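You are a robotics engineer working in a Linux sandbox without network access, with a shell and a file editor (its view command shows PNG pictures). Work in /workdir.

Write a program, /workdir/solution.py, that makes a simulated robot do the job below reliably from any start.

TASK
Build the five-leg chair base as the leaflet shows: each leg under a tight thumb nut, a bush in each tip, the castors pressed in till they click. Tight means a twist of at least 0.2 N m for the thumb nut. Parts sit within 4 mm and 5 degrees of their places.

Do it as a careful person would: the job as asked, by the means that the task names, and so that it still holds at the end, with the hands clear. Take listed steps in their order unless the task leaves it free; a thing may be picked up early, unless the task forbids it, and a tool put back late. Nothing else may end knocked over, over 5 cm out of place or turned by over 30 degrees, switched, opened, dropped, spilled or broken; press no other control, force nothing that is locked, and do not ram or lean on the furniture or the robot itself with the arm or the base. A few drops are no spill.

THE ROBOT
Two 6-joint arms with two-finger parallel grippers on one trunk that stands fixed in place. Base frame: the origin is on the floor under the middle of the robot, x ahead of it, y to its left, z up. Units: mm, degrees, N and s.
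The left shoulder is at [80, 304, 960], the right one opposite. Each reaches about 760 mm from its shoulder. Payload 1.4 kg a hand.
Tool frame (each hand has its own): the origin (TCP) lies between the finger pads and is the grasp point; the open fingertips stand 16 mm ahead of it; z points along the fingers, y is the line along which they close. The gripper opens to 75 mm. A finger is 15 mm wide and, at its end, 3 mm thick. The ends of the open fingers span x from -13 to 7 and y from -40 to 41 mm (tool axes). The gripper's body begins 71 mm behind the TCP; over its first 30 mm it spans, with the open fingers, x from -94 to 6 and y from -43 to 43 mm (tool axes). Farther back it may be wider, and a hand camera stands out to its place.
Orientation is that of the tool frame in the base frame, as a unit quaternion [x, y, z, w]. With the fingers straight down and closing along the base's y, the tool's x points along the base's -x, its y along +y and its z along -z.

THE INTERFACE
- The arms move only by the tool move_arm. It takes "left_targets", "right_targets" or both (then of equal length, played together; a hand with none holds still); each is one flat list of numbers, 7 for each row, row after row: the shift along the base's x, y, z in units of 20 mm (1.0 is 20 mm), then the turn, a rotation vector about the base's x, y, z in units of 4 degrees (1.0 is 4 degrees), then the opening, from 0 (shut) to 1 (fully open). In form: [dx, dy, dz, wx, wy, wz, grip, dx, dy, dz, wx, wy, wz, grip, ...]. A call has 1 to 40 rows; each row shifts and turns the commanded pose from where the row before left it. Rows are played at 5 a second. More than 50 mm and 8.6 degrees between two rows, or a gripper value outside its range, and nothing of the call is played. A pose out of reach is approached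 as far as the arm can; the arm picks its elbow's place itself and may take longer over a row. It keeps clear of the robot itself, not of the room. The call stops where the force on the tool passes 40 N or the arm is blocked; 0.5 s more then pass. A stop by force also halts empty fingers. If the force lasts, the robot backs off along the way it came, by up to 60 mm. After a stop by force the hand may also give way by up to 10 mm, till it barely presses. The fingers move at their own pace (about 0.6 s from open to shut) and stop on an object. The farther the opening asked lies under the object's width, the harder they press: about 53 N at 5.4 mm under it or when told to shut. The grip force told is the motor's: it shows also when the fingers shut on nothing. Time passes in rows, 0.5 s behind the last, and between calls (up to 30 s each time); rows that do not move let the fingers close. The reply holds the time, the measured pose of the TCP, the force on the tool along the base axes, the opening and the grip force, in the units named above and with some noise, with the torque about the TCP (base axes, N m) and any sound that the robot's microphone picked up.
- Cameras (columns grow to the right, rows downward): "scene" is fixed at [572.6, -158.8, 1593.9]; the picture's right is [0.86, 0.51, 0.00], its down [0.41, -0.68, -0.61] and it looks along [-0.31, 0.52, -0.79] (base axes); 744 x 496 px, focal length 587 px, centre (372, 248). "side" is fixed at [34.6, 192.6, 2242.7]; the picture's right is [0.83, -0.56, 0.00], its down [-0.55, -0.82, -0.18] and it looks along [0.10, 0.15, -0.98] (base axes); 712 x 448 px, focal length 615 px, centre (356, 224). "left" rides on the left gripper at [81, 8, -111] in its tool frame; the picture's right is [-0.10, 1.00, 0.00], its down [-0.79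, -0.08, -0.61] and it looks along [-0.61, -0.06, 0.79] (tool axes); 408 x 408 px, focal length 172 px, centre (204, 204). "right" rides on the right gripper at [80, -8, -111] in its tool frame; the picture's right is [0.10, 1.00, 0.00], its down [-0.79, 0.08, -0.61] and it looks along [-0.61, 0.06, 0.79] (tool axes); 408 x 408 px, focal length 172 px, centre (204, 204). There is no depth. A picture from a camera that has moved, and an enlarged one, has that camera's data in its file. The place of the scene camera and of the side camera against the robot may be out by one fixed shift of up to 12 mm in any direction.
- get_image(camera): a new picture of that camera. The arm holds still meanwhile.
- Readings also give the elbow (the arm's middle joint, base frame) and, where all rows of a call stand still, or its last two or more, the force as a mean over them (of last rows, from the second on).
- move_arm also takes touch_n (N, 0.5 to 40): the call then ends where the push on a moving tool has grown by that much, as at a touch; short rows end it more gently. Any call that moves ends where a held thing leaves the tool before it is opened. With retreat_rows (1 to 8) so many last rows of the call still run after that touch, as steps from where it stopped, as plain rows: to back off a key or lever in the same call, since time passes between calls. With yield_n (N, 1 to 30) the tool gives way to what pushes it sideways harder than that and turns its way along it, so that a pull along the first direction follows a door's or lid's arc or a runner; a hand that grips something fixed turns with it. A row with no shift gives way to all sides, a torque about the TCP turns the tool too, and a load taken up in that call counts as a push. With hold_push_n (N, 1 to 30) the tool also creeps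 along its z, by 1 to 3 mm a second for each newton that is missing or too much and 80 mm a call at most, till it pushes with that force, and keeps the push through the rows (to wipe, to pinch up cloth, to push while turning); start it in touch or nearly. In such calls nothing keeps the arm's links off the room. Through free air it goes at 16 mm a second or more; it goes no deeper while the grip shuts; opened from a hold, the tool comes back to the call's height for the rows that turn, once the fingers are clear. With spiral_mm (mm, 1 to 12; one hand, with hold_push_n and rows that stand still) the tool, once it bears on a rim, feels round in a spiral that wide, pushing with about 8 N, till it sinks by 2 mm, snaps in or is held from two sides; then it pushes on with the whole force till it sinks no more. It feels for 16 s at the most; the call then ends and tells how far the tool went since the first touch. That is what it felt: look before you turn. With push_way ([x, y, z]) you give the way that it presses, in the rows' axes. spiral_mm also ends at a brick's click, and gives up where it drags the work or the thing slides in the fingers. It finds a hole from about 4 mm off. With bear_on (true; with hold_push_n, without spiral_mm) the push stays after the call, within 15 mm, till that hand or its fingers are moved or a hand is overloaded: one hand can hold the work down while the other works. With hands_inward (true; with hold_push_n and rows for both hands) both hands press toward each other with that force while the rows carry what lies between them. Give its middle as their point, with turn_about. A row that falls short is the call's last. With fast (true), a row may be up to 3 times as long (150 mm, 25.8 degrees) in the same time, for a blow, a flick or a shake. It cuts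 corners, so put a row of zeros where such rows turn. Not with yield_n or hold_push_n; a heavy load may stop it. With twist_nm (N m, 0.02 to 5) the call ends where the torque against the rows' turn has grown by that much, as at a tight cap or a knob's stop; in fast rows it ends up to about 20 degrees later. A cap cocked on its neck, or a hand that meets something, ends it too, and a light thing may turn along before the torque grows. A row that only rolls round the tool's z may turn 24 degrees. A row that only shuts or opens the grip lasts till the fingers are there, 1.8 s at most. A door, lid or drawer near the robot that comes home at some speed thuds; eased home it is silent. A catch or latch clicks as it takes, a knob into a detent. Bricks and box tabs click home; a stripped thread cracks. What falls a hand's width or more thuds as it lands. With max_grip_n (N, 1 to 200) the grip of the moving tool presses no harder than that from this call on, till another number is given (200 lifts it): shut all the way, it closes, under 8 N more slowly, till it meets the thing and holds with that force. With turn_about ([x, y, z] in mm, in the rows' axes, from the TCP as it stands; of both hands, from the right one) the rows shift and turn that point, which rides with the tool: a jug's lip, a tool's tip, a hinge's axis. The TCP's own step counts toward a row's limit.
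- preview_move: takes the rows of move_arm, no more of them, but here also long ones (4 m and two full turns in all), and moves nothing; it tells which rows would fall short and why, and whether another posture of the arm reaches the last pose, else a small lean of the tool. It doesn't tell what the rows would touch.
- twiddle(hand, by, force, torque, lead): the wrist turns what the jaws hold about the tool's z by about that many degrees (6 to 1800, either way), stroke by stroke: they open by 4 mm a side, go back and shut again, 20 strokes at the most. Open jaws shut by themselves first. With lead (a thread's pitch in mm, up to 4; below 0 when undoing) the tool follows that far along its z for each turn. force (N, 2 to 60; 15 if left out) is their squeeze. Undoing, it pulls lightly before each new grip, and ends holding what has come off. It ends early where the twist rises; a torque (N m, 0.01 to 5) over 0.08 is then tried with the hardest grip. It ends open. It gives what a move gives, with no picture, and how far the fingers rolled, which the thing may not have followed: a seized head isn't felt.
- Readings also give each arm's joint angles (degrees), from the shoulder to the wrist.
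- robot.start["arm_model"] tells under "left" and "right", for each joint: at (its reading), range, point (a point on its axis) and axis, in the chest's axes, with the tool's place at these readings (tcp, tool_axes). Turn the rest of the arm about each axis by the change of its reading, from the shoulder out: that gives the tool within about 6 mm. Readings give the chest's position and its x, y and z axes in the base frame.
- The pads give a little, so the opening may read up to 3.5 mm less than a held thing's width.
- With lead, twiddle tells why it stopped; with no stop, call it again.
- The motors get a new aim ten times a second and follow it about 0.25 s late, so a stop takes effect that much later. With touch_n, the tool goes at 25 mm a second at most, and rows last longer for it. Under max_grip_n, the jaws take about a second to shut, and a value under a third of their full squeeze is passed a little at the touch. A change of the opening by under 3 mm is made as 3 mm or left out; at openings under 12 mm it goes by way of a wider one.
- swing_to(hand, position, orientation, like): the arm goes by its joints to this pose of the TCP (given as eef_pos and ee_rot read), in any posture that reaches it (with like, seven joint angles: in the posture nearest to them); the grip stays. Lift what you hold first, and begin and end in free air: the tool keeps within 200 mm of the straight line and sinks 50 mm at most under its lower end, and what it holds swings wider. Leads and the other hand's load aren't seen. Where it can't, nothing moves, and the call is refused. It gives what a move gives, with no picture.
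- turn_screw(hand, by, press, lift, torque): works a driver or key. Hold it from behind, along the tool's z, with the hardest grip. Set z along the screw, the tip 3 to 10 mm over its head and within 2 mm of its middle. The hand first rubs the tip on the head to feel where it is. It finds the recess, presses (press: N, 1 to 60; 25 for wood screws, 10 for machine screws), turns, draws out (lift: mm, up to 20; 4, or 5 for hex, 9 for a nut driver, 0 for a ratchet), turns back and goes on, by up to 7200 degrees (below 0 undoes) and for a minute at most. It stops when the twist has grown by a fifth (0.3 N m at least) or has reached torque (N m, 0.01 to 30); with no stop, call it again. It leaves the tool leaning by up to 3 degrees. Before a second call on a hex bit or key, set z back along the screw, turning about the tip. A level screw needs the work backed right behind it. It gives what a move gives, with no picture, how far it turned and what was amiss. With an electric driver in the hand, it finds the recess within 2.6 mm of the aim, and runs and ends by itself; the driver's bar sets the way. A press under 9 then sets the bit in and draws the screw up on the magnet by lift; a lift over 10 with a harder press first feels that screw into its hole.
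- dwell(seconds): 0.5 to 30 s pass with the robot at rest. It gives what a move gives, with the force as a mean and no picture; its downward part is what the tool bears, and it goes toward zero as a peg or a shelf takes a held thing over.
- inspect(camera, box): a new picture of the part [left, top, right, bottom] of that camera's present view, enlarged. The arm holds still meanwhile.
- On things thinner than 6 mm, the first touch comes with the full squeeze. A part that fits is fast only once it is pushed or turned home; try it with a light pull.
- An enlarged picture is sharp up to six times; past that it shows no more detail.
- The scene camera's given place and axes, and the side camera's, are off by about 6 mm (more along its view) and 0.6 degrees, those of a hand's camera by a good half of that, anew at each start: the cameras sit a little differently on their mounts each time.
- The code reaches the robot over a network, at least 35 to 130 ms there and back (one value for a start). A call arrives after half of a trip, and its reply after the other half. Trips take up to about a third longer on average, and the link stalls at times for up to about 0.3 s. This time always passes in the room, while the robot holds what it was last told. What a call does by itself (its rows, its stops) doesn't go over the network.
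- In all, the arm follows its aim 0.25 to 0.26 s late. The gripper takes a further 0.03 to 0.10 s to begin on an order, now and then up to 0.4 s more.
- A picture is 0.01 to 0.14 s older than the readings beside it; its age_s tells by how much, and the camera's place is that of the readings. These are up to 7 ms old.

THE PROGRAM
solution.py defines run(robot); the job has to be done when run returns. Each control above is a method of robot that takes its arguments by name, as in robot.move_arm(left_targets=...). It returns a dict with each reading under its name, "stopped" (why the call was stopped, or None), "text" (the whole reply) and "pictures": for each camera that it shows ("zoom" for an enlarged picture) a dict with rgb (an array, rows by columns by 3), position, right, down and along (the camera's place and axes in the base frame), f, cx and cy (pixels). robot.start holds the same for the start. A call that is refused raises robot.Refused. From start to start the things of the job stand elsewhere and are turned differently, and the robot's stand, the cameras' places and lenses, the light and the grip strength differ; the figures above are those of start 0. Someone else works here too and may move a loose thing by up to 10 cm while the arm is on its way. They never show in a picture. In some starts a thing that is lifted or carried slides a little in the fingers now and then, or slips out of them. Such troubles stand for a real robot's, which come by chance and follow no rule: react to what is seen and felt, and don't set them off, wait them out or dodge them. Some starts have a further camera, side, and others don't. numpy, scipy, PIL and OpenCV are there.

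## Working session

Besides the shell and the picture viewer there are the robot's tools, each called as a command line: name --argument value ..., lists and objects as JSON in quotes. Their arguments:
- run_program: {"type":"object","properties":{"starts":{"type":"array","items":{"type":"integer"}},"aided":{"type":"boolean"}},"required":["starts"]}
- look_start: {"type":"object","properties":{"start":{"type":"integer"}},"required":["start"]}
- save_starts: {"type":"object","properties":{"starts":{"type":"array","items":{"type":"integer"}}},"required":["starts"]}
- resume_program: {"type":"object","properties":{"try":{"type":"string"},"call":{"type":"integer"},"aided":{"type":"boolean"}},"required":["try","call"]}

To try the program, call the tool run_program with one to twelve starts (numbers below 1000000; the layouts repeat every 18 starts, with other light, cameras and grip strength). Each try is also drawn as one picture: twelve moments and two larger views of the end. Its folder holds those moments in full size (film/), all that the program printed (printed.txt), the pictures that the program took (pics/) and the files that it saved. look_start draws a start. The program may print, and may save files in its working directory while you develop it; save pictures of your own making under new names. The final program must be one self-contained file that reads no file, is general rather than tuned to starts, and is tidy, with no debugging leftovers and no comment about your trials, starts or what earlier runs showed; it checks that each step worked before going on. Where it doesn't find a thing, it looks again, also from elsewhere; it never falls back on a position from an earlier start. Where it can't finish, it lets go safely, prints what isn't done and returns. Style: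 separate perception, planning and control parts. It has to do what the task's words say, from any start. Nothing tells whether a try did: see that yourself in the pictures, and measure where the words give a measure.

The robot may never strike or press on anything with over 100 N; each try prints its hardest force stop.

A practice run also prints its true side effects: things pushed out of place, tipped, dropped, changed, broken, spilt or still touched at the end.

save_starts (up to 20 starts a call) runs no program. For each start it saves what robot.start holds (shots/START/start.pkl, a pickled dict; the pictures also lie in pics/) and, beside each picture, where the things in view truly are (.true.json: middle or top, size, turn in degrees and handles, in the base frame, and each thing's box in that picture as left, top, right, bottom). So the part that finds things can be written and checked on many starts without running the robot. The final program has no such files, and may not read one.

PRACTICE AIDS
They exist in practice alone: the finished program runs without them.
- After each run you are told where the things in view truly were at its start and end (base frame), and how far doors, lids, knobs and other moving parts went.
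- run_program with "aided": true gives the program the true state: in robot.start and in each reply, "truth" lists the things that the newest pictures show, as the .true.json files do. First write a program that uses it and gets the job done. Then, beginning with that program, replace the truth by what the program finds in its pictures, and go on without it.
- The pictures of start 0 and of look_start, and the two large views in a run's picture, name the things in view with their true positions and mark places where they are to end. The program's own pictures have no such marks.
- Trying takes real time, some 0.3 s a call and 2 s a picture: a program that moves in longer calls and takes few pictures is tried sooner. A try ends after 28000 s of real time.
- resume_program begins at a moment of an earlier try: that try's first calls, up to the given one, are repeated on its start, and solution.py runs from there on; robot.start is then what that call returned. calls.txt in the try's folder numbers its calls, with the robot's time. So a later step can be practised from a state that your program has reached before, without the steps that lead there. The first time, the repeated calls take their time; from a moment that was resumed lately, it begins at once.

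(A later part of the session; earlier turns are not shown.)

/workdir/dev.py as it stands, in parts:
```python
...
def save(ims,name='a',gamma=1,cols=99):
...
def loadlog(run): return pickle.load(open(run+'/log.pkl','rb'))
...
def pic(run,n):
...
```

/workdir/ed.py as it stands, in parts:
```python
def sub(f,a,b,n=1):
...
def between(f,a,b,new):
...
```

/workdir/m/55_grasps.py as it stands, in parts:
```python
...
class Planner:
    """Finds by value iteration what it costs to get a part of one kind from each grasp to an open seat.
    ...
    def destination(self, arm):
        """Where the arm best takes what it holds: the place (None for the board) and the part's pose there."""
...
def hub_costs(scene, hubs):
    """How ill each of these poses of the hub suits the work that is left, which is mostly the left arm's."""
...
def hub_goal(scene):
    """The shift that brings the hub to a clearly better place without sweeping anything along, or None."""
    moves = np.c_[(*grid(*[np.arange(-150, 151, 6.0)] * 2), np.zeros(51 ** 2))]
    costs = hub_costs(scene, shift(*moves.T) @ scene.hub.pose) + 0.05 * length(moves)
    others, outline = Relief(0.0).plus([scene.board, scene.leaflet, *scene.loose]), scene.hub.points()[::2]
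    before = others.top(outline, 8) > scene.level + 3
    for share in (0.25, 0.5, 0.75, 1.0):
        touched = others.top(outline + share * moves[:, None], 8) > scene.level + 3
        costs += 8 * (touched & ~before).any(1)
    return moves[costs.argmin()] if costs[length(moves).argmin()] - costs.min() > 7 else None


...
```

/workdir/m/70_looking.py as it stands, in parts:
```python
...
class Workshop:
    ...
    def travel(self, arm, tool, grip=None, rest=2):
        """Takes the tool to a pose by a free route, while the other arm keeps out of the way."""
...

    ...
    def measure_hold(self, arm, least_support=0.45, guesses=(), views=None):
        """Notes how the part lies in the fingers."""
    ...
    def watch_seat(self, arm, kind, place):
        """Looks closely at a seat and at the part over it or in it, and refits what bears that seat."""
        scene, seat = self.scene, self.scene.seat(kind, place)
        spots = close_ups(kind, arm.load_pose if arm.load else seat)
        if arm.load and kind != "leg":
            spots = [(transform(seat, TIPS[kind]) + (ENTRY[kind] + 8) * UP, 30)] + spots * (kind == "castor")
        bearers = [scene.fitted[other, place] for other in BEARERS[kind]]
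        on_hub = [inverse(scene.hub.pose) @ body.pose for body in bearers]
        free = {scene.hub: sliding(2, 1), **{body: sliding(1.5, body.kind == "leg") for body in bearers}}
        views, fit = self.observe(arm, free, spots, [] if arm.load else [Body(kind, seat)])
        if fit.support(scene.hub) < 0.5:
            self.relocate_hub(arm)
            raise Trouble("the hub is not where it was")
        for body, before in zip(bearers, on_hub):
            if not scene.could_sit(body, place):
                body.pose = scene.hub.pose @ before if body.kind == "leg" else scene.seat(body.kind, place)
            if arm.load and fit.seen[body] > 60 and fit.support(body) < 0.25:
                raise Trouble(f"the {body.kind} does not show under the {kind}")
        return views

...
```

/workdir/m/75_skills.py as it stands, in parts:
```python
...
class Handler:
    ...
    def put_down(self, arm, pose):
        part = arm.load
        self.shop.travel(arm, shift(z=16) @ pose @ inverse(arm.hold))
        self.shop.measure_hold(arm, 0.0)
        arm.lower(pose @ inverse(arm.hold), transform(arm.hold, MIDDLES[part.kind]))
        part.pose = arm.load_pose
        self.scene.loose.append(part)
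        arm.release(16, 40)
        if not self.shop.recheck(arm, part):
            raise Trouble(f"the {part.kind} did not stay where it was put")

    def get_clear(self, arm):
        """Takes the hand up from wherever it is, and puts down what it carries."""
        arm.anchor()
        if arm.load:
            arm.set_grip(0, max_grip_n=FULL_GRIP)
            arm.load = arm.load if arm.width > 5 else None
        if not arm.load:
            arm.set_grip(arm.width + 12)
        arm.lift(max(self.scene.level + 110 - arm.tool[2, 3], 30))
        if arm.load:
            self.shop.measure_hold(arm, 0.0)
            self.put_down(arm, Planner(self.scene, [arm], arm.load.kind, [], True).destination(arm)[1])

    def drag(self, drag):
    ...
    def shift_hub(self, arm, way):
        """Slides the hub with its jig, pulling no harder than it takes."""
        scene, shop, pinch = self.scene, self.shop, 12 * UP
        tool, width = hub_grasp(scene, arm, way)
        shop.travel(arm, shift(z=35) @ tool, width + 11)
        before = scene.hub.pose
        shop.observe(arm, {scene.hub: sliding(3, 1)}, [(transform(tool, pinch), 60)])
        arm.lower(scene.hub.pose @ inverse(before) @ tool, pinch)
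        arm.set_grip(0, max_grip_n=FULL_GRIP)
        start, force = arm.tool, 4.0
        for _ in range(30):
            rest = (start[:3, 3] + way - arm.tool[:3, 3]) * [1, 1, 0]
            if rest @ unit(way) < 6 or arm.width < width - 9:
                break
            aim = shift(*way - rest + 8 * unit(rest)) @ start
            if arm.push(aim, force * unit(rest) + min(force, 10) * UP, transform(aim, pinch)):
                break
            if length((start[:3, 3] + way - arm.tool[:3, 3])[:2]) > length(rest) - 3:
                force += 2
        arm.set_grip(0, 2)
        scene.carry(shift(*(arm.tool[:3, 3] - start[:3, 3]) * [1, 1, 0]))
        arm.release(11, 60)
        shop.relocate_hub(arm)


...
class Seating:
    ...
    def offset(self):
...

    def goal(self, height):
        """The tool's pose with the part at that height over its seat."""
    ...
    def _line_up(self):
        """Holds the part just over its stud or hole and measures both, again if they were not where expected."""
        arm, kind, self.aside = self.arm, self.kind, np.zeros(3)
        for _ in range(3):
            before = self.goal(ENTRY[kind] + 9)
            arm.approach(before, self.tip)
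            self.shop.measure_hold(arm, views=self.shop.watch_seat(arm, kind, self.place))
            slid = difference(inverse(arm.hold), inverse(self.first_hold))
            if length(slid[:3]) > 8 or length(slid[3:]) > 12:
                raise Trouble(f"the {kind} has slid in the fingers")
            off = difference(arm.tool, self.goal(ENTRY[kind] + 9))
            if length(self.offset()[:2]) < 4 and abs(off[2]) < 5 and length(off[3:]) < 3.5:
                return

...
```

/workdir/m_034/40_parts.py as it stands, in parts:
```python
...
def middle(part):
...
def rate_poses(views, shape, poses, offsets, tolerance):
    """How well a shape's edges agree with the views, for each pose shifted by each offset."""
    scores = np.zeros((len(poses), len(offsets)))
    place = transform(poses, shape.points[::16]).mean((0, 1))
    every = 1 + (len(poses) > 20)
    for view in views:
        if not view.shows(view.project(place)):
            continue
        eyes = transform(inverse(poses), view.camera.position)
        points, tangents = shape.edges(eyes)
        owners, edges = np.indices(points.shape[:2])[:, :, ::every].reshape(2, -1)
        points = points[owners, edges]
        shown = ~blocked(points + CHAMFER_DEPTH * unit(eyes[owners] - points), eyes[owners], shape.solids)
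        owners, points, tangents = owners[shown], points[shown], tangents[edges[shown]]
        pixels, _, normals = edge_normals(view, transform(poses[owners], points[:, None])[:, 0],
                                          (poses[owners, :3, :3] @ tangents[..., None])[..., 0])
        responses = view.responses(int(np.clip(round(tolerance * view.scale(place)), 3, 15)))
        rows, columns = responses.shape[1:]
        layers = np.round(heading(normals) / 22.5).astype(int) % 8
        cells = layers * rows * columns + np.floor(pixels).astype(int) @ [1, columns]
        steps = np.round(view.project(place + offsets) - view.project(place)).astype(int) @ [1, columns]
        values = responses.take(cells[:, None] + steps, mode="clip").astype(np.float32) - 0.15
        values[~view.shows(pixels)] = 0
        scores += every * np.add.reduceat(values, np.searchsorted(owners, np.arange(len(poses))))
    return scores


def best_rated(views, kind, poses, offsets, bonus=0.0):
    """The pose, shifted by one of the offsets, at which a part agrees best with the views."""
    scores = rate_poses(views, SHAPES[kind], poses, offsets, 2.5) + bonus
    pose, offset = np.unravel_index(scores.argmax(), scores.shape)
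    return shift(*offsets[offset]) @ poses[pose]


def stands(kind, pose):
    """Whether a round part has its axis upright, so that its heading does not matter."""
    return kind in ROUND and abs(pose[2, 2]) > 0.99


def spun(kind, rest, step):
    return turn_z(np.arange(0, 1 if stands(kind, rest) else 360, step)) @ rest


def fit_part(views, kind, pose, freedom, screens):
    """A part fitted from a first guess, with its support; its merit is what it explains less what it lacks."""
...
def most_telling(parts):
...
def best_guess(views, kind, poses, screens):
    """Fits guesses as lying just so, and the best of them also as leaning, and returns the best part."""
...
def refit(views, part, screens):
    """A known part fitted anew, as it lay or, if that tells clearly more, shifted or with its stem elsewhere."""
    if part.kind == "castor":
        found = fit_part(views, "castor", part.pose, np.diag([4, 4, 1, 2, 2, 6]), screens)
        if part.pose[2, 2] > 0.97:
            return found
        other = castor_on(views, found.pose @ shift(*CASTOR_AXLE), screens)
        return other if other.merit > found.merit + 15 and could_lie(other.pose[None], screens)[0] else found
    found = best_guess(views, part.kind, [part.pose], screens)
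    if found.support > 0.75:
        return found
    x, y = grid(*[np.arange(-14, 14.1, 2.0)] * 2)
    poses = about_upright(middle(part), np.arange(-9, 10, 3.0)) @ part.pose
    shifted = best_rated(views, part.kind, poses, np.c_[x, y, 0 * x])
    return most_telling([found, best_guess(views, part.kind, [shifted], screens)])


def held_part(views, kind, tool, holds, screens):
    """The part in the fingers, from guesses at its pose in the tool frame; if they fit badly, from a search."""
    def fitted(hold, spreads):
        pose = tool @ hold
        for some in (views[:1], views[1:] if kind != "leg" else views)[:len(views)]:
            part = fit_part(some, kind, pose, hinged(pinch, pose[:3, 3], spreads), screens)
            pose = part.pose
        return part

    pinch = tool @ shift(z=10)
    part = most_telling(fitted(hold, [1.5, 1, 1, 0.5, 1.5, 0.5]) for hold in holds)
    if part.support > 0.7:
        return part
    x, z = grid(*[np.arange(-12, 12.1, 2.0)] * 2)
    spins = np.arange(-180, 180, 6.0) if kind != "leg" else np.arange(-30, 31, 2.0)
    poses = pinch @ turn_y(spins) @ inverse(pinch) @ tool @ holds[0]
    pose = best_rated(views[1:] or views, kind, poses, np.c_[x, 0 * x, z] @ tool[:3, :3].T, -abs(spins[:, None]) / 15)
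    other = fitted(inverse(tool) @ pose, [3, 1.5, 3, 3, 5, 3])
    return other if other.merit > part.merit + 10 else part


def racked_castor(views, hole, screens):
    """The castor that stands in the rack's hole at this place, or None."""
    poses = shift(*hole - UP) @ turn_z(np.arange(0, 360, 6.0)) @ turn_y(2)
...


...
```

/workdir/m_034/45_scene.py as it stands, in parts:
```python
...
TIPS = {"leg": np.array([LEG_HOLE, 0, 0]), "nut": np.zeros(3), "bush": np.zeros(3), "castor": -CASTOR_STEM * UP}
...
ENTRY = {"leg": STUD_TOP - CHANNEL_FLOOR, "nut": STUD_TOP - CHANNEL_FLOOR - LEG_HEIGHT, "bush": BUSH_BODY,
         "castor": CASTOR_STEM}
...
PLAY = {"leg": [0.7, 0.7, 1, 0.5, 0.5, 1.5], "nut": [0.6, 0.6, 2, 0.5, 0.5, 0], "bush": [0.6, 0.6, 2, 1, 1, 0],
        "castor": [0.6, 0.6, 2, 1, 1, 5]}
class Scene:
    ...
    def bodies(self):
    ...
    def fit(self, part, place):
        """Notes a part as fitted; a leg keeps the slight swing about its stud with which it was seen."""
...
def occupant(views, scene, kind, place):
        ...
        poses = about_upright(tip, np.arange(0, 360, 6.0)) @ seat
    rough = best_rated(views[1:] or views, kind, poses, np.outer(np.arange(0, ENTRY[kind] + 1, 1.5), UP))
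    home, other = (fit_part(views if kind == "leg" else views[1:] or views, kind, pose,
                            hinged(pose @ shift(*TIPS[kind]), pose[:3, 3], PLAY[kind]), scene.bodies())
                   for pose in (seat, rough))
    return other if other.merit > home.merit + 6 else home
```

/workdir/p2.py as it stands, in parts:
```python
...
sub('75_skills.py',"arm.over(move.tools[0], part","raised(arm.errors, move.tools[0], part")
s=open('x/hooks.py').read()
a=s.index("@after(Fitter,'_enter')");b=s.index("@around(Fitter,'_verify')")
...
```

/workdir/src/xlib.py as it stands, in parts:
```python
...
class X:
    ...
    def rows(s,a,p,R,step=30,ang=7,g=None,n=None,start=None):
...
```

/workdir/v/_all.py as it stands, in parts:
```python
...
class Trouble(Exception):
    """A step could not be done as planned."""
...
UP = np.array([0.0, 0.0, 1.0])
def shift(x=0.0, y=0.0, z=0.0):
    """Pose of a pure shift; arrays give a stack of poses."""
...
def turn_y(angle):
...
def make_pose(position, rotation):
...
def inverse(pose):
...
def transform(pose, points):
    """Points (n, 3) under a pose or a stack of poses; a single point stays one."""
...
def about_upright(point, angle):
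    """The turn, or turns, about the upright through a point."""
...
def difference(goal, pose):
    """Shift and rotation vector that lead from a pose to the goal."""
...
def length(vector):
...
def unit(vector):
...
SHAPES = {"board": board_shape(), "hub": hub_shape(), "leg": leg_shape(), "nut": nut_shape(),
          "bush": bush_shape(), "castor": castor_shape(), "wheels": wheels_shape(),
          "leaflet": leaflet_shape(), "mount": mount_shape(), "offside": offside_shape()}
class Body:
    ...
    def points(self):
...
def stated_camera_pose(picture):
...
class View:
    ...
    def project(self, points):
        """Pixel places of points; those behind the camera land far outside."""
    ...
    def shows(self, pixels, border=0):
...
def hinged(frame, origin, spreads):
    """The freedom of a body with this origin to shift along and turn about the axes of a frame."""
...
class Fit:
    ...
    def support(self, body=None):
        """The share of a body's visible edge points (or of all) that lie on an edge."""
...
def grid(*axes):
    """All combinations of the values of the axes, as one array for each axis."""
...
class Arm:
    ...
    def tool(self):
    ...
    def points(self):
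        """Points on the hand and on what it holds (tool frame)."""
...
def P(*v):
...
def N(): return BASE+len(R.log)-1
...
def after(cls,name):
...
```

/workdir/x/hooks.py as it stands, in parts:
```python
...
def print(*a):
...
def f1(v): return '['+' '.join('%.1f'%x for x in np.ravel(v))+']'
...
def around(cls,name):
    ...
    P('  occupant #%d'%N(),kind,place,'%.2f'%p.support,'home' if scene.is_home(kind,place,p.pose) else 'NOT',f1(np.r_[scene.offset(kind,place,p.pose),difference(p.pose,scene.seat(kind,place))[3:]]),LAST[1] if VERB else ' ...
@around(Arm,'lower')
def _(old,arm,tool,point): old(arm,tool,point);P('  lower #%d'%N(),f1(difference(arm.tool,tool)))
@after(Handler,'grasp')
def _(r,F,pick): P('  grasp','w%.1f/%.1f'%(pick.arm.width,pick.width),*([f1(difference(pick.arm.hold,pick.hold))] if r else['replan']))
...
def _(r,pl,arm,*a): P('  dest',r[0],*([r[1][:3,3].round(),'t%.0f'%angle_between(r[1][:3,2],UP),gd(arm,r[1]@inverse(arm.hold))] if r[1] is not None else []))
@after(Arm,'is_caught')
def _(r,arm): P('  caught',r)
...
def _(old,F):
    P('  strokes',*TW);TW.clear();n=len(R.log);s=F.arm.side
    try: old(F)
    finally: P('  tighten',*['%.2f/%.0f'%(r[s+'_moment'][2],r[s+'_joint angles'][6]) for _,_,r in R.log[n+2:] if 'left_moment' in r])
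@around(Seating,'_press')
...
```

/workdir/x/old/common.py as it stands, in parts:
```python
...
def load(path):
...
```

```bash
cd /workdir && cat devrun.py && cat > t31.py <<'E'
from dev import *
for run in ('034_start37','034_start49'):
    L=loadlog('runs/'+run);S=L[0]
    last=None;rows=[];prevpic=None;pp=[]
    for n,(name,kw,r) in enumerate(L):
        if 'left_eef_pos' in r: last=(n,name,r);prevpic=None
        if name in('get_image','inspect') and kw['camera']=='left' and last:
            p=list(r['pictures'].values())[0];cam=stated_camera_pose(p)
            rr=last[2];T=make_pose(rr['left_eef_pos'],Rotation.from_quat(rr['left_ee_rot']).as_matrix())
            if name=='get_image': rows.append((n,inverse(T)@cam,T,cam,r.get('time_s',0)-rr['time_s']))
            if prevpic is not None: pp.append(difference(cam,prevpic))
            prevpic=cam
    M=rows[0][1]
    D=np.array([difference(T@m@inverse(M),T) for n,m,T,c,dt in rows])
    print(run,len(D),'median',np.median(D,0).round(2),'sd',D.std(0).round(2),'pic-pic',np.abs(pp).mean(0).round(2),np.abs(pp).max(0).round(2))
    print(rows[0][1][:3,3].round(1), list(L[rows[0][0]][2].keys()))
    for k in range(0,len(rows),12): print(rows[k][0],rows[k][1][:3,3].round(1),D[k].round(2),rows[k][2][:3,3].round())
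E
python t31.py
```

```text
import pickle,time,traceback,re,os,io
np.set_printoptions(precision=2,suppress=True,linewidth=250)
cv2.setNumThreads(1)
BASE=0
class Logged:
    def __init__(s,robot):
        s.r=robot;s.start=robot.start;s.Refused=robot.Refused;s.log=[('start',{},s.slim(robot.start))];s.last=dict(robot.start)
    def slim(s,r):
        r=dict(r)
        if 'pictures' in r: r['pictures']={k:{a:b for a,b in dict(p).items() if a!='rgb'} for k,p in r['pictures'].items()}
        return r
    def __getattr__(s,name):
        if name.startswith('_'): raise AttributeError(name)
        def call(**k):
            try: r=getattr(s.r,name)(**k)
            except s.Refused as e:
                s.log.append((name,k,{'refused':str(e)}));P('REFUSED',name,str(e)[:200]);raise
            s.log.append((name,k,s.slim(r)));s.last.update(r)
            if r.get('stopped') or 'heard' in r['text']: P('  !!',name,'#%d'%N(),r.get('stopped'),[l for l in extra(r) if 'heard' in l])
            return r
        return call
_out=[]
def P(*v):
    if not _out: _out.append(open('out.txt','w',buffering=1))
    _out[0].write(' '.join(map(str,v))+'\n')
def N(): return BASE+len(R.log)-1
def extra(r): return [l for l in r['text'].split('\n') if not re.match(r'(left_|right_|chest|time_s)',l)]
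class Pk(pickle.Pickler):
    def persistent_id(s,o):
        if isinstance(o,type) and globals().get(o.__name__) is o and o.__module__==Body.__module__: return 'c:'+o.__name__
        if isinstance(o,Logged): return 'r:'
        if isinstance(o,Shape):
            for k,v in SHAPES.items():
                if v is o: return 's:'+k
        if isinstance(o,Relief): return 'n:'
class Un(pickle.Unpickler):
    def persistent_load(s,p): return {'c':lambda:globals()[p[2:]],'r':lambda:globals().get('R'),'s':lambda:SHAPES[p[2:]],'n':lambda:None}[p[0]]()
def dump(name,obj):
    with open(name,'wb') as f: Pk(f).dump(obj)
def undump(name): return Un(open(name,'rb')).load()
def checkpoint(W): dump('ck_%d.pkl'%N(),W);P('CK',N(),'t%.0f'%R.last['time_s'],'cpu%.0f'%time.process_time())
def restore(run,n):
    global BASE
    import glob
    BASE=n;W=undump(glob.glob(f'/workdir/runs/{run}_*/ck_{n}.pkl')[0]);W.scene.settle();return W
def overlay(view,bodies,scale=1,screens=(),mask=False):
    im=view.rgb.copy()
    if mask: im[view.hidden>0]=(im[view.hidden>0]*.7+np.array([0,50,0])).astype(np.uint8)
    im=cv2.resize(im,None,fx=scale,fy=scale,interpolation=cv2.INTER_CUBIC);S=[s for b in list(bodies)+list(screens) for s in b.solids()]
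    col={'board':(0,255,255),'hub':(255,0,255),'leg':(0,255,0),'nut':(255,0,0),'bush':(0,0,255),'castor':(255,255,0)}
    for b in bodies:
        Q,_=visible_edges(view,b,S)
        for u in view.project(transform(b.pose,Q))*scale-.5: cv2.circle(im,(int(u[0]*16),int(u[1]*16)),14,col.get(b.kind,(255,0,0)),-1,cv2.LINE_AA,4)
    return im
def side_by_side(ims):
    h=max(i.shape[0] for i in ims);return np.hstack([np.pad(i,((0,h-i.shape[0]),(0,0),(0,0))) for i in ims])
def snap(tag,views,bodies): cv2.imwrite(f'o{N():04d}_{tag}.jpg',side_by_side([overlay(v,bodies) for v in views])[...,::-1])
def after(cls,name):
    def deco(f):
        old=getattr(cls,name) if cls else globals()[name]
        def new(*a,**k):
            r=old(*a,**k);f(r,*a,**k);return r
        setattr(cls,name,new) if cls else globals().__setitem__(name,new)
    return deco
def run(robot):
    global R
    R=Logged(robot)
    try: main(R)
    except Exception: P(traceback.format_exc());print(traceback.format_exc()[-400:])
    finally: pickle.dump(R.log,open('log.pkl','wb'));P('END t%.0f cpu%.0f'%(R.last['time_s'],time.process_time()))
034_start37 120 median [ 0.63 -0.09  0.15  0.    0.02 -0.03] sd [1.06 1.02 0.47 0.08 0.08 0.05] pic-pic [0.02 0.02 0.03 0.   0.01 0.01] [0.5  0.5  1.   0.08 0.21 0.07]
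[  79.1    8.9 -111. ] ['stopped', 'text', 'taken', 'truth', 'pictures']
6 [  79.1    8.9 -111. ] [ 0.  0. -0. -0.  0.  0.] [402. 230. 960.]
69 [  79.4    9.6 -110.8] [ 0.32  0.86 -0.09 -0.01 -0.04  0.08] [277.  20. 982.]
129 [  79.4    6.3 -111.1] [ 2.65 -0.38 -0.46 -0.17  0.02 -0.02] [542. 574. 802.]
203 [  78.7    8.2 -111.4] [ 0.37 -0.65  0.34  0.03  0.05  0.02] [381. 238. 837.]
319 [  79.2    9.2 -111.6] [-0.01  0.48  0.37  0.13  0.04 -0.07] [317. 122. 807.]
607 [  81.2    9.1 -112.6] [ 1.6   2.15 -0.45  0.16 -0.04 -0.13] [321.  33. 806.]
717 [  78.7    8.3 -111.5] [ 0.4  -0.43  0.39  0.08  0.07 -0.  ] [263. 235. 878.]
798 [  79.     9.3 -110.4] [ 0.61  0.02 -0.42 -0.02  0.07 -0.  ] [524.  -7. 827.]
871 [  78.7    9.1 -111.8] [ 0.28  0.28  0.51  0.06  0.11 -0.07] [278. 288. 953.]
928 [  79.4    9.7 -111.4] [ 0.2   0.81 -0.11  0.08  0.02 -0.06] [468. 346. 919.]
034_start49 113 median [-0.39  0.27 -0.06 -0.03  0.01 -0.  ] sd [1.   1.27 0.48 0.12 0.14 0.07] pic-pic [0.02 0.01 0.02 0.   0.01 0.01] [0.3  0.3  0.2  0.03 0.15 0.08]
[  82.3    6.7 -111.5] ['stopped', 'text', 'taken', 'truth', 'pictures']
6 [  82.3    6.7 -111.5] [ 0.  0.  0. -0. -0.  0.] [388. 212. 957.]
69 [  81.1    6.5 -111.8] [ 0.54 -0.81  0.35 -0.06  0.14  0.12] [287.  37. 983.]
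135 [  80.7    9.8 -111.5] [-2.6   1.58  0.99 -0.03 -0.22 -0.04] [532. 545. 796.]
203 [  82.     7.1 -111.5] [ 0.09  0.32 -0.15 -0.06  0.12  0.03] [367. 252. 834.]
285 [  81.4    5.9 -111.4] [ 0.   -1.11 -0.13  0.03  0.15  0.04] [509. 205. 834.]
576 [  81.3    9.8 -111.2] [-2.46  1.15 -0.17 -0.08 -0.28 -0.  ] [382. 248. 828.]
697 [  81.9    7.  -111.8] [ 0.49  0.13  0.4  -0.   -0.05  0.05] [239. 202. 952.]
758 [  82.3    8.8 -111.6] [-0.97  1.27  0.19 -0.13 -0.12 -0.07] [258. 253. 826.]
817 [  80.     5.9 -111.8] [-0.39 -2.24  0.73  0.08  0.17 -0.08] [324.  87. 793.]
891 [  80.4    6.  -110.7] [-0.09 -2.03  0.4   0.07  0.01 -0.01] [252. 273. 787.]
```

```bash
cd /workdir && cat > t31.py <<'E'
from dev import *
for run in ('034_start37','034_start49','034_start51'):
    L=loadlog('runs/'+run)
    last=None;A=[];b=[];ns=[]
    for n,(name,kw,r) in enumerate(L):
        if 'left_eef_pos' in r: last=r
        if name=='get_image' and kw['camera']=='left':
            p=list(r['pictures'].values())[0];cam=stated_camera_pose(p)
            T=make_pose(last['left_eef_pos'],Rotation.from_quat(last['left_ee_rot']).as_matrix())
            A.append(np.c_[T[:3,:3],np.eye(3)]);b.append(cam[:3,3]-T[:3,3]);ns.append(n)
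    A=np.array(A);b=np.array(b);x=np.linalg.lstsq(A.reshape(-1,6),b.ravel(),rcond=None)[0];res=length(A@x-b)
    print(run,x,np.percentile(res,[50,90,97,100]),[ns[k] for k in np.argsort(-res)[:4]])
print(L[6][2]['taken'],L[6][2]['text'][:300])
E
python t31.py
```

```text
034_start37 [  80.42    7.91 -110.85    1.81    0.68    0.57] [0.27 0.44 0.53 0.62] [230, 20, 986, 86]
034_start49 [  80.39    7.95 -110.9    -1.91   -0.68    0.51] [0.28 0.46 0.61 0.9 ] [820, 765, 720, 891]
034_start51 [  80.33    7.97 -110.52   -0.38   -1.29    0.79] [ 0.36  0.6   0.7  10.19] [881, 880, 141, 789]
 taken
```

```bash
cd /workdir && cat jl.py; python - <<'E'
from dev import *
L=loadlog('runs/034_start51')
for n in range(874,885):
    name,kw,r=L[n]
    k={a:(len(b)//7 if 'targets' in a else b) for a,b in kw.items() if a not in('box','orientation','like','position')}
    print(n,name,k,r.get('time_s'),r.get('left_eef_pos'),r.get('left_contact_force'),r.get('left_joint angles'),r.get('stopped'),[p['position'] for p in r.get('pictures',{}).values()][:1])
E
```

```text
import pickle,sys,numpy as np,glob
np.set_printoptions(precision=1,suppress=True,linewidth=250)
d=glob.glob('runs/'+sys.argv[1]+'*')[0];log=pickle.load(open(d+'/log.pkl','rb'));base=int(sys.argv[4]) if len(sys.argv)>4 else 0
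s=sys.argv[5] if len(sys.argv)>5 else 'left'
for n in range(int(sys.argv[2]),int(sys.argv[3])+1):
    name,k,r=log[n-base]
    if 'time_s' not in r or name in('get_image','inspect'): print(n,name);continue
    t=np.reshape(k.get(s+'_targets',np.zeros(7)),(-1,7))
    print(n,len(t),'d',(t[:,:6].sum(0)*[20,20,20,4,4,4]),'p',np.array(r[s+'_eef_pos']),'q',np.array(r[s+'_joint angles']),'F',np.round(r[s+'_contact_force']).astype(int),(r['stopped'] or '')[15:50])
874 move_arm {'left_targets': 5} 1541.6 [603.9, 142.5, 858.4] [4.9, -0.1, -4.4] [14.5, 64.7, 0.0, 33.9, 58.3, 79.3, -20.3] None []
875 move_arm {'left_targets': 5} 1543.2 [603.1, 142.5, 863.4] [6.5, -1.1, -2.8] [14.5, 63.4, 0.0, 35.3, 57.8, 79.3, -20.3] None []
876 move_arm {'left_targets': 5} 1544.8 [604.8, 144.3, 845.0] [8.5, -3.4, -0.3] [14.3, 70.7, 0.0, 24.6, 63.7, 79.0, -20.4] None []
877 get_image {'camera': 'left'} None None None None None [array([517.1, 222.8, 914.5])]
878 inspect {'camera': 'left'} None None None None None [array([517.1, 222.8, 914.3])]
879 inspect {'camera': 'left'} None None None None None [array([517.2, 222.8, 914.4])]
880 get_image {'camera': 'left'} None None None None None [array([522.6, 221.6, 918.8])]
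881 get_image {'camera': 'left'} None None None None None [array([525.2, 220.8, 920.8])]
882 swing_to {'hand': 'left'} 1546.9 [617.2, 137.6, 857.4] [5.0, -0.8, 2.2] [14.5, 69.6, 0.0, 24.9, 60.6, 78.6, -20.3] None []
883 move_arm {'left_targets': 3, 'max_grip_n': 200} 1548.1 [620.4, 135.2, 857.6] [9.2, -1.7, 1.0] [14.6, 70.6, 0.0, 23.1, 60.6, 78.5, -20.2] None []
884 move_arm {'left_targets': 6} 1550.0 [605.5, 140.2, 868.8] [-0.9, 1.6, -4.8] [14.5, 66.9, 0.0, 27.3, 62.7, 78.4, -20.3] None []
```

```bash
cd /workdir && grep -n -B12 -A6 'PRINT #881' runs/034_start51/out.txt | cut -c1-220; ls runs/034_start51 | grep -E 'o08[5-9]'; python - <<'E'
from dev import *
ims=[pic('034_start51',n)['rgb'] for n in (877,878,879,880)]
save(ims,'a')
E
```

```text
189-  held #846 0.91 [-0.0 -0.0 0.1 0.0 -0.0 0.0] 
190-  lower #849 [0.6 -0.2 1.0 -0.0 -0.2 0.7]
191-  recheck #854 True 0.92 [-5.6 1.2 -6.1 -3.0 -11.3 -0.4] 
192-CK 854 t1516 cpu166
193-MOVE Pick castor [301 148 771] t35 194/0.92 c12 l t5 J5-1 J6+10 el109 op67
194-  recheck #857 True 0.92 [-0.2 0.1 0.3 -0.1 -0.0 -0.0] 
195-  lower #859 [-0.6 0.1 0.2 0.2 0.5 0.3]
196-  grasp w48.3/48.6 [-0.7 0.0 0.4 0.0 -0.5 0.0]
197-  held #863 0.94 [-0.8 -0.1 0.5 0.3 0.2 0.2] 
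198-  dest 4 [590. 140. 797.] t0 l t30 J5-11 J6-20 el42
199-  held #867 0.94 [-0.1 0.1 0.2 -0.2 0.1 -0.1] 
200-  held #871 0.95 [0.1 0.0 -0.2 -0.1 0.2 -0.0] 
201:PRINT #881 trouble: the hub is not where it was
202-  held #886 0.87 [0.1 -0.2 -0.4 0.3 0.9 -0.0] 
203-  dest None [278. 127. 761.] t47 l t16 J5-1 J6+1 el86
204-  held #889 0.89 [-1.2 0.2 2.4 -0.4 -3.7 -0.1] 
205-  lower #895 [1.1 -1.6 0.4 0.8 0.7 -0.2]
206-  recheck #900 True 0.90 [-5.4 -3.2 -8.7 -6.1 -11.3 2.8] 
207-  occupant #903 castor 4 0.12 NOT [-0.2 0.1 15.2 -0.0 -0.6 -34.2] 
o0854_obs.jpg
o0857_obs.jpg
o0863_held.jpg
o0867_held.jpg
o0871_held.jpg
o0886_held.jpg
o0889_held.jpg
```

View /workdir/v/a.png

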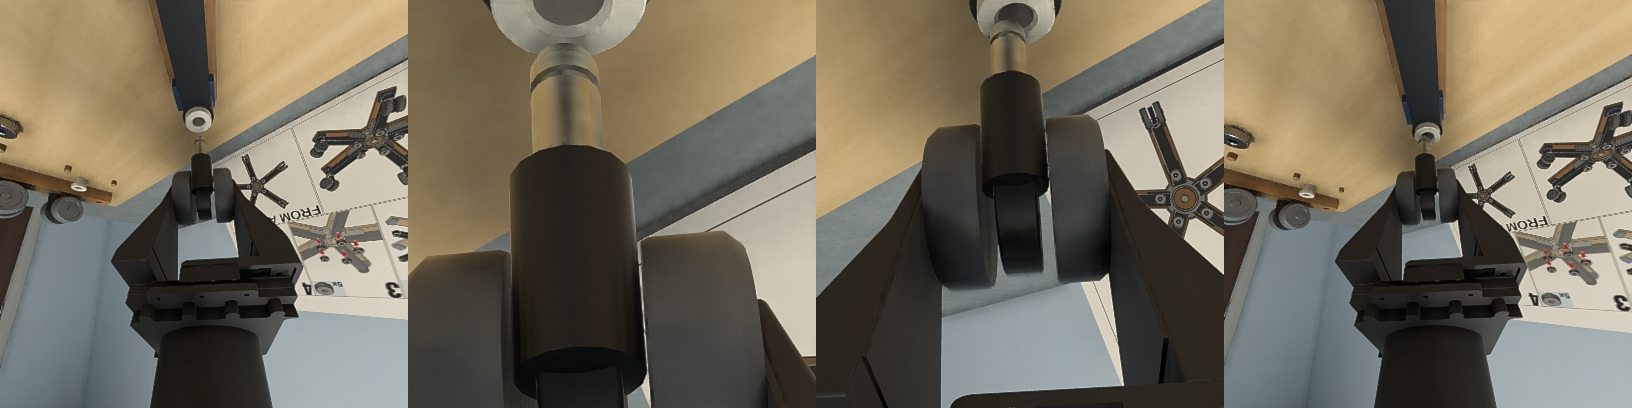

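```bash
cd /workdir && cat > /tmp/e.py <<'E'
from ed import *
f='m/40_parts.py'
sub(f,'''    place = transform(poses, shape.points[::16]).mean((0, 1))
    every = 1 + (len(poses) > 20)
    for view in views:
        if not view.shows(view.project(place)):
            continue
''','''    marks = transform(poses[::len(poses) // 20 + 1], shape.points[::8])
    place, every = marks.mean((0, 1)), 1 + (len(poses) > 20)
    for view in views:
        if not view.shows(view.project(marks)).any():
            continue
''')
between(f,'def best_rated(','def stands(','''def best_rated(views, kind, poses, offsets, bonus=0.0):
    """Three distinct poses, out of these shifted by the offsets, at which a part agrees best with the views."""
    shifted, shape = shift(*offsets.T) @ poses[:, None], SHAPES[kind]
    if kind == "leg":       # so long a thing changes its look when it is shifted close to the camera
        poses, offsets = shifted.reshape(-1, 4, 4), np.zeros((1, 3))
    scores = (rate_poses(views, shape, poses, offsets, 2.5).reshape(shifted.shape[:2]) + bonus).ravel()
    shifted = shifted.reshape(-1, 4, 4)
    marks, found = transform(shifted, shape.points[::25]), []
    for _ in range(3):
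        found.append(shifted[scores.argmax()])
        scores[length(marks - marks[scores.argmax()]).max(1) < 3.5] = -np.inf
    return found


''')
sub(f,'''    poses = about_upright(middle(part), np.arange(-9, 10, 3.0)) @ part.pose
    shifted = best_rated(views, part.kind, poses, np.c_[x, y, 0 * x])
    return most_telling([found, best_guess(views, part.kind, [shifted], screens)])
''','''    poses = about_upright(middle(part), np.zeros(1) if stands(part.kind, part.pose) else np.arange(-8, 9, 2.0))
    shifted = best_rated(views, part.kind, poses @ part.pose, np.c_[x, y, 0 * x])
    return most_telling([found, best_guess(views, part.kind, shifted, screens)])
''')
between(f,'    x, z = grid(*[np.arange(-12, 12.1, 2.0)] * 2)\n    spins','def racked_castor','''    x, z = grid(np.arange(-12, 12.1, 2.0), np.arange(-8, 8.1, 2.0))
    spins = np.arange(-180, 180, 6.0) if kind != "leg" else np.arange(-24, 25, 2.0)
    poses = pinch @ turn_y(spins) @ inverse(pinch) @ tool @ holds[0]
    poses = best_rated(views[1:] or views, kind, poses, np.c_[x, 0 * x, z] @ tool[:3, :3].T, -abs(spins[:, None]) / 15)
    other = most_telling(fitted(inverse(tool) @ pose, [3, 1.5, 3, 3, 5, 3]) for pose in poses)
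    return other if other.merit > part.merit + 10 and other.support > part.support + 0.08 else part


def has_slid(first_hold, hold):
    slide = difference(inverse(hold), inverse(first_hold))
    return length(slide[:3]) > 8 or length(slide[3:]) > 12


''')
f='m/45_scene.py'
between(f,'    rough = best_rated(',None,'''    rough = best_rated(views[1:] or views, kind, poses, np.outer(np.arange(0, ENTRY[kind] + 1, 1.5), UP))
    home, *others = (fit_part(views if kind == "leg" else views[1:] or views, kind, pose,
                              hinged(pose @ shift(*TIPS[kind]), pose[:3, 3], PLAY[kind]), scene.bodies())
                     for pose in (seat, *rough))
    other = most_telling(others)
    return other if other.merit > home.merit + 6 else home
''')
f='m/70_looking.py'
sub(f,'''        if fit.support(scene.hub) < 0.5:
''','''        if fit.support(scene.hub) < 0.5 and not (bearers and fit.support(bearers[-1]) > 0.6):
''')
sub(f,'''            if arm.load and fit.seen[body] > 60 and fit.support(body) < 0.25:
                raise Trouble(f"the {body.kind} does not show under the {kind}")
''','''        if arm.load and bearers and fit.seen[bearers[-1]] > 60 and fit.support(bearers[-1]) < 0.25:
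            raise Trouble(f"the {bearers[-1].kind} does not show under the {kind}")
''')
f='m/75_skills.py'
sub(f,'''        part = arm.load
        self.shop.travel(arm, shift(z=16) @ pose @ inverse(arm.hold))
        self.shop.measure_hold(arm, 0.0)
''','''        part, hold = arm.load, arm.hold
        self.shop.travel(arm, shift(z=16) @ pose @ inverse(hold))
        self.shop.measure_hold(arm, 0.0)
        if has_slid(hold, arm.hold):
            pose = self._way_down(arm)
            self.shop.travel(arm, shift(z=16) @ pose @ inverse(arm.hold))
''')
sub(f,'''            self.put_down(arm, Planner(self.scene, [arm], arm.load.kind, [], True).destination(arm)[1])
''','''            self.put_down(arm, self._way_down(arm))

    def _way_down(self, arm):
        return Planner(self.scene, [arm], arm.load.kind, [], True).destination(arm)[1]
''')
sub(f,'''            slid = difference(inverse(arm.hold), inverse(self.first_hold))
            if length(slid[:3]) > 8 or length(slid[3:]) > 12:
''','''            if has_slid(self.first_hold, arm.hold):
''')
sub(f,'rest @ unit(way) < 6 or','rest @ unit(way) < 5 or')
f='m/55_grasps.py'
sub(f,'''    costs = hub_costs(scene, shift(*moves.T) @ scene.hub.pose) + 0.05 * length(moves)
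''','''    moves = moves[(length(moves) == 0) | (length(moves) > 14)]
    costs = hub_costs(scene, shift(*moves.T) @ scene.hub.pose) + 0.05 * length(moves)
''')
f='x/hooks.py'
between(f,"@around(Arm,'lower')","@after(Handler,'grasp')",'''MISS=[]
@after(Arm,'approach')
def _(r,arm,*a,**k): MISS.append(f1(r))
def misses(): s=' '.join(MISS);MISS.clear();return s
@around(Arm,'lower')
def _(old,arm,*a):
    MISS.clear()
    try: old(arm,*a)
    finally: P('  lower #%d'%N(),misses())
''')
between(f,"@after(Arm,'is_caught')","TW=[]",'''HS=[]
@after(Arm,'go_on')
def _(r,arm): HS.append(arm.tool@arm.hold if arm.hold is not None else None)
@around(Seating,'_gives_way')
def _(old,F):
    HS.clear();o=F.offset();r=old(F)
    P('  peck #%d'%N(),'IN' if r else '--','aside',f1(F.aside[:2]),'at',f1(o),'h',*['%.1f'%F.scene.offset(F.kind,F.place,h)[2] for h in HS],'end',f1(F.offset()[:2]),'Fz%.0f el%.0f'%(F.arm.force[2],F.arm.joints[2]),misses());return r
@after(Seating,'_sink')
def _(r,F,h,force,stirs): P('  sink #%d h%.1f'%(N(),r),f1(np.r_[F.offset()[:2],difference(F.arm.tool,F.goal(0))[3:]]),'Fz%.0f'%F.arm.force[2])
@around(Handler,'drag')
def _(old,F,d):
    p=d.part.pose;MISS.clear()
    try: old(F,d)
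    finally: P('  drag plan',f1(d.tools[-1,:2,3]-d.tools[0,:2,3]),'went',f1(difference(d.part.pose,p)),misses())
''')
sub(f,'''    try: old(F)
    finally: P('  press\'''','''    try: return old(F)
    finally: P('  press\'''')
E
python /tmp/e.py && cat t30.py | head -30; grep -n "views_at" t2*.py | head -5
```

```text
from dev import *
exec(open('t10.py').read().split('def hubs')[0].split('import time')[1])
J=job_before('034_start49',818);S=J.scene;arms=J.arms
for a in arms: a.aim=np.zeros(3)
print([(p.kind,middle(p).round()) for p in S.loose if p.kind=='bush'],S.fitted.keys())
for s in (-1,1):
    T=turn_y(-60)@turn_z(90*s)@FINGERS_DOWN;print(s,transform(T,[[0,3,16],[0,-3,16]])[:,2])
base=list(S.loose)
for kind in ('nut','bush','castor','leg'):
  pl=[p for p in PLACES if ('bush',p) in S.fitted or (kind!='castor' and ('leg',p) in S.fitted)][:1] or [0]
  if kind=='castor': S.fitted['bush',pl[0]]=Body('bush',S.seat('bush',pl[0]))
  old=S.fitted.pop((kind,pl[0]),None)
  if kind=='leg': S.fitted.pop(('nut',pl[0]),None);S.fitted.pop(('bush',pl[0]),None)
  for r,rest in enumerate(RESTS[kind]):
    for xy in ((330,40,749),(600,-20,749),(270,80,740),(450,-20,749)):
        if kind=='leg' and xy[0]<300: continue
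        part=Body(kind,shift(*xy)@turn_z(40)@rest);part.merit=100;S.loose=[p for p in base if p.kind!=kind and length(p.position-xy)>(120 if kind=='leg' else 70)]+[part];out=[]
        for n in range(5):
            m=choose_move(S,arms,kind,pl,[])
            if not m or isinstance(m,Drag) or m.part is not part: out.append(str(type(m).__name__));break
            a=m.arm;a.hold=m.hold;a.width=m.width;a.load=part;S.loose.remove(part);m.planner.relief=S.relief();place,pose=m.planner.destination(a);a.load=None
            out.append('c%.0f>%s'%(m.cost,'seat' if place is not None else '%.0f'%angle_between(pose[:3,2],UP)))
            if place is not None: break
            i=np.abs(m.planner.stagings-pose).sum((1,2)).argmin();st=stagings(S,m.planner.relief,kind,range(len(RESTS[kind])))
            j=np.abs(st[0]-pose).sum((1,2)).argmin()
            while st[2][j]: j-=1
            part.pose=st[0][j];S.loose.append(part)
        print(kind,r,xy,*out,flush=True)
  if old: S.fitted[kind,pl[0]]=old
t20.py:27:        n=int(re.findall(r'held #(\d+)',l)[1]);J,arm,V=views_at(run,n);S=J.scene
```

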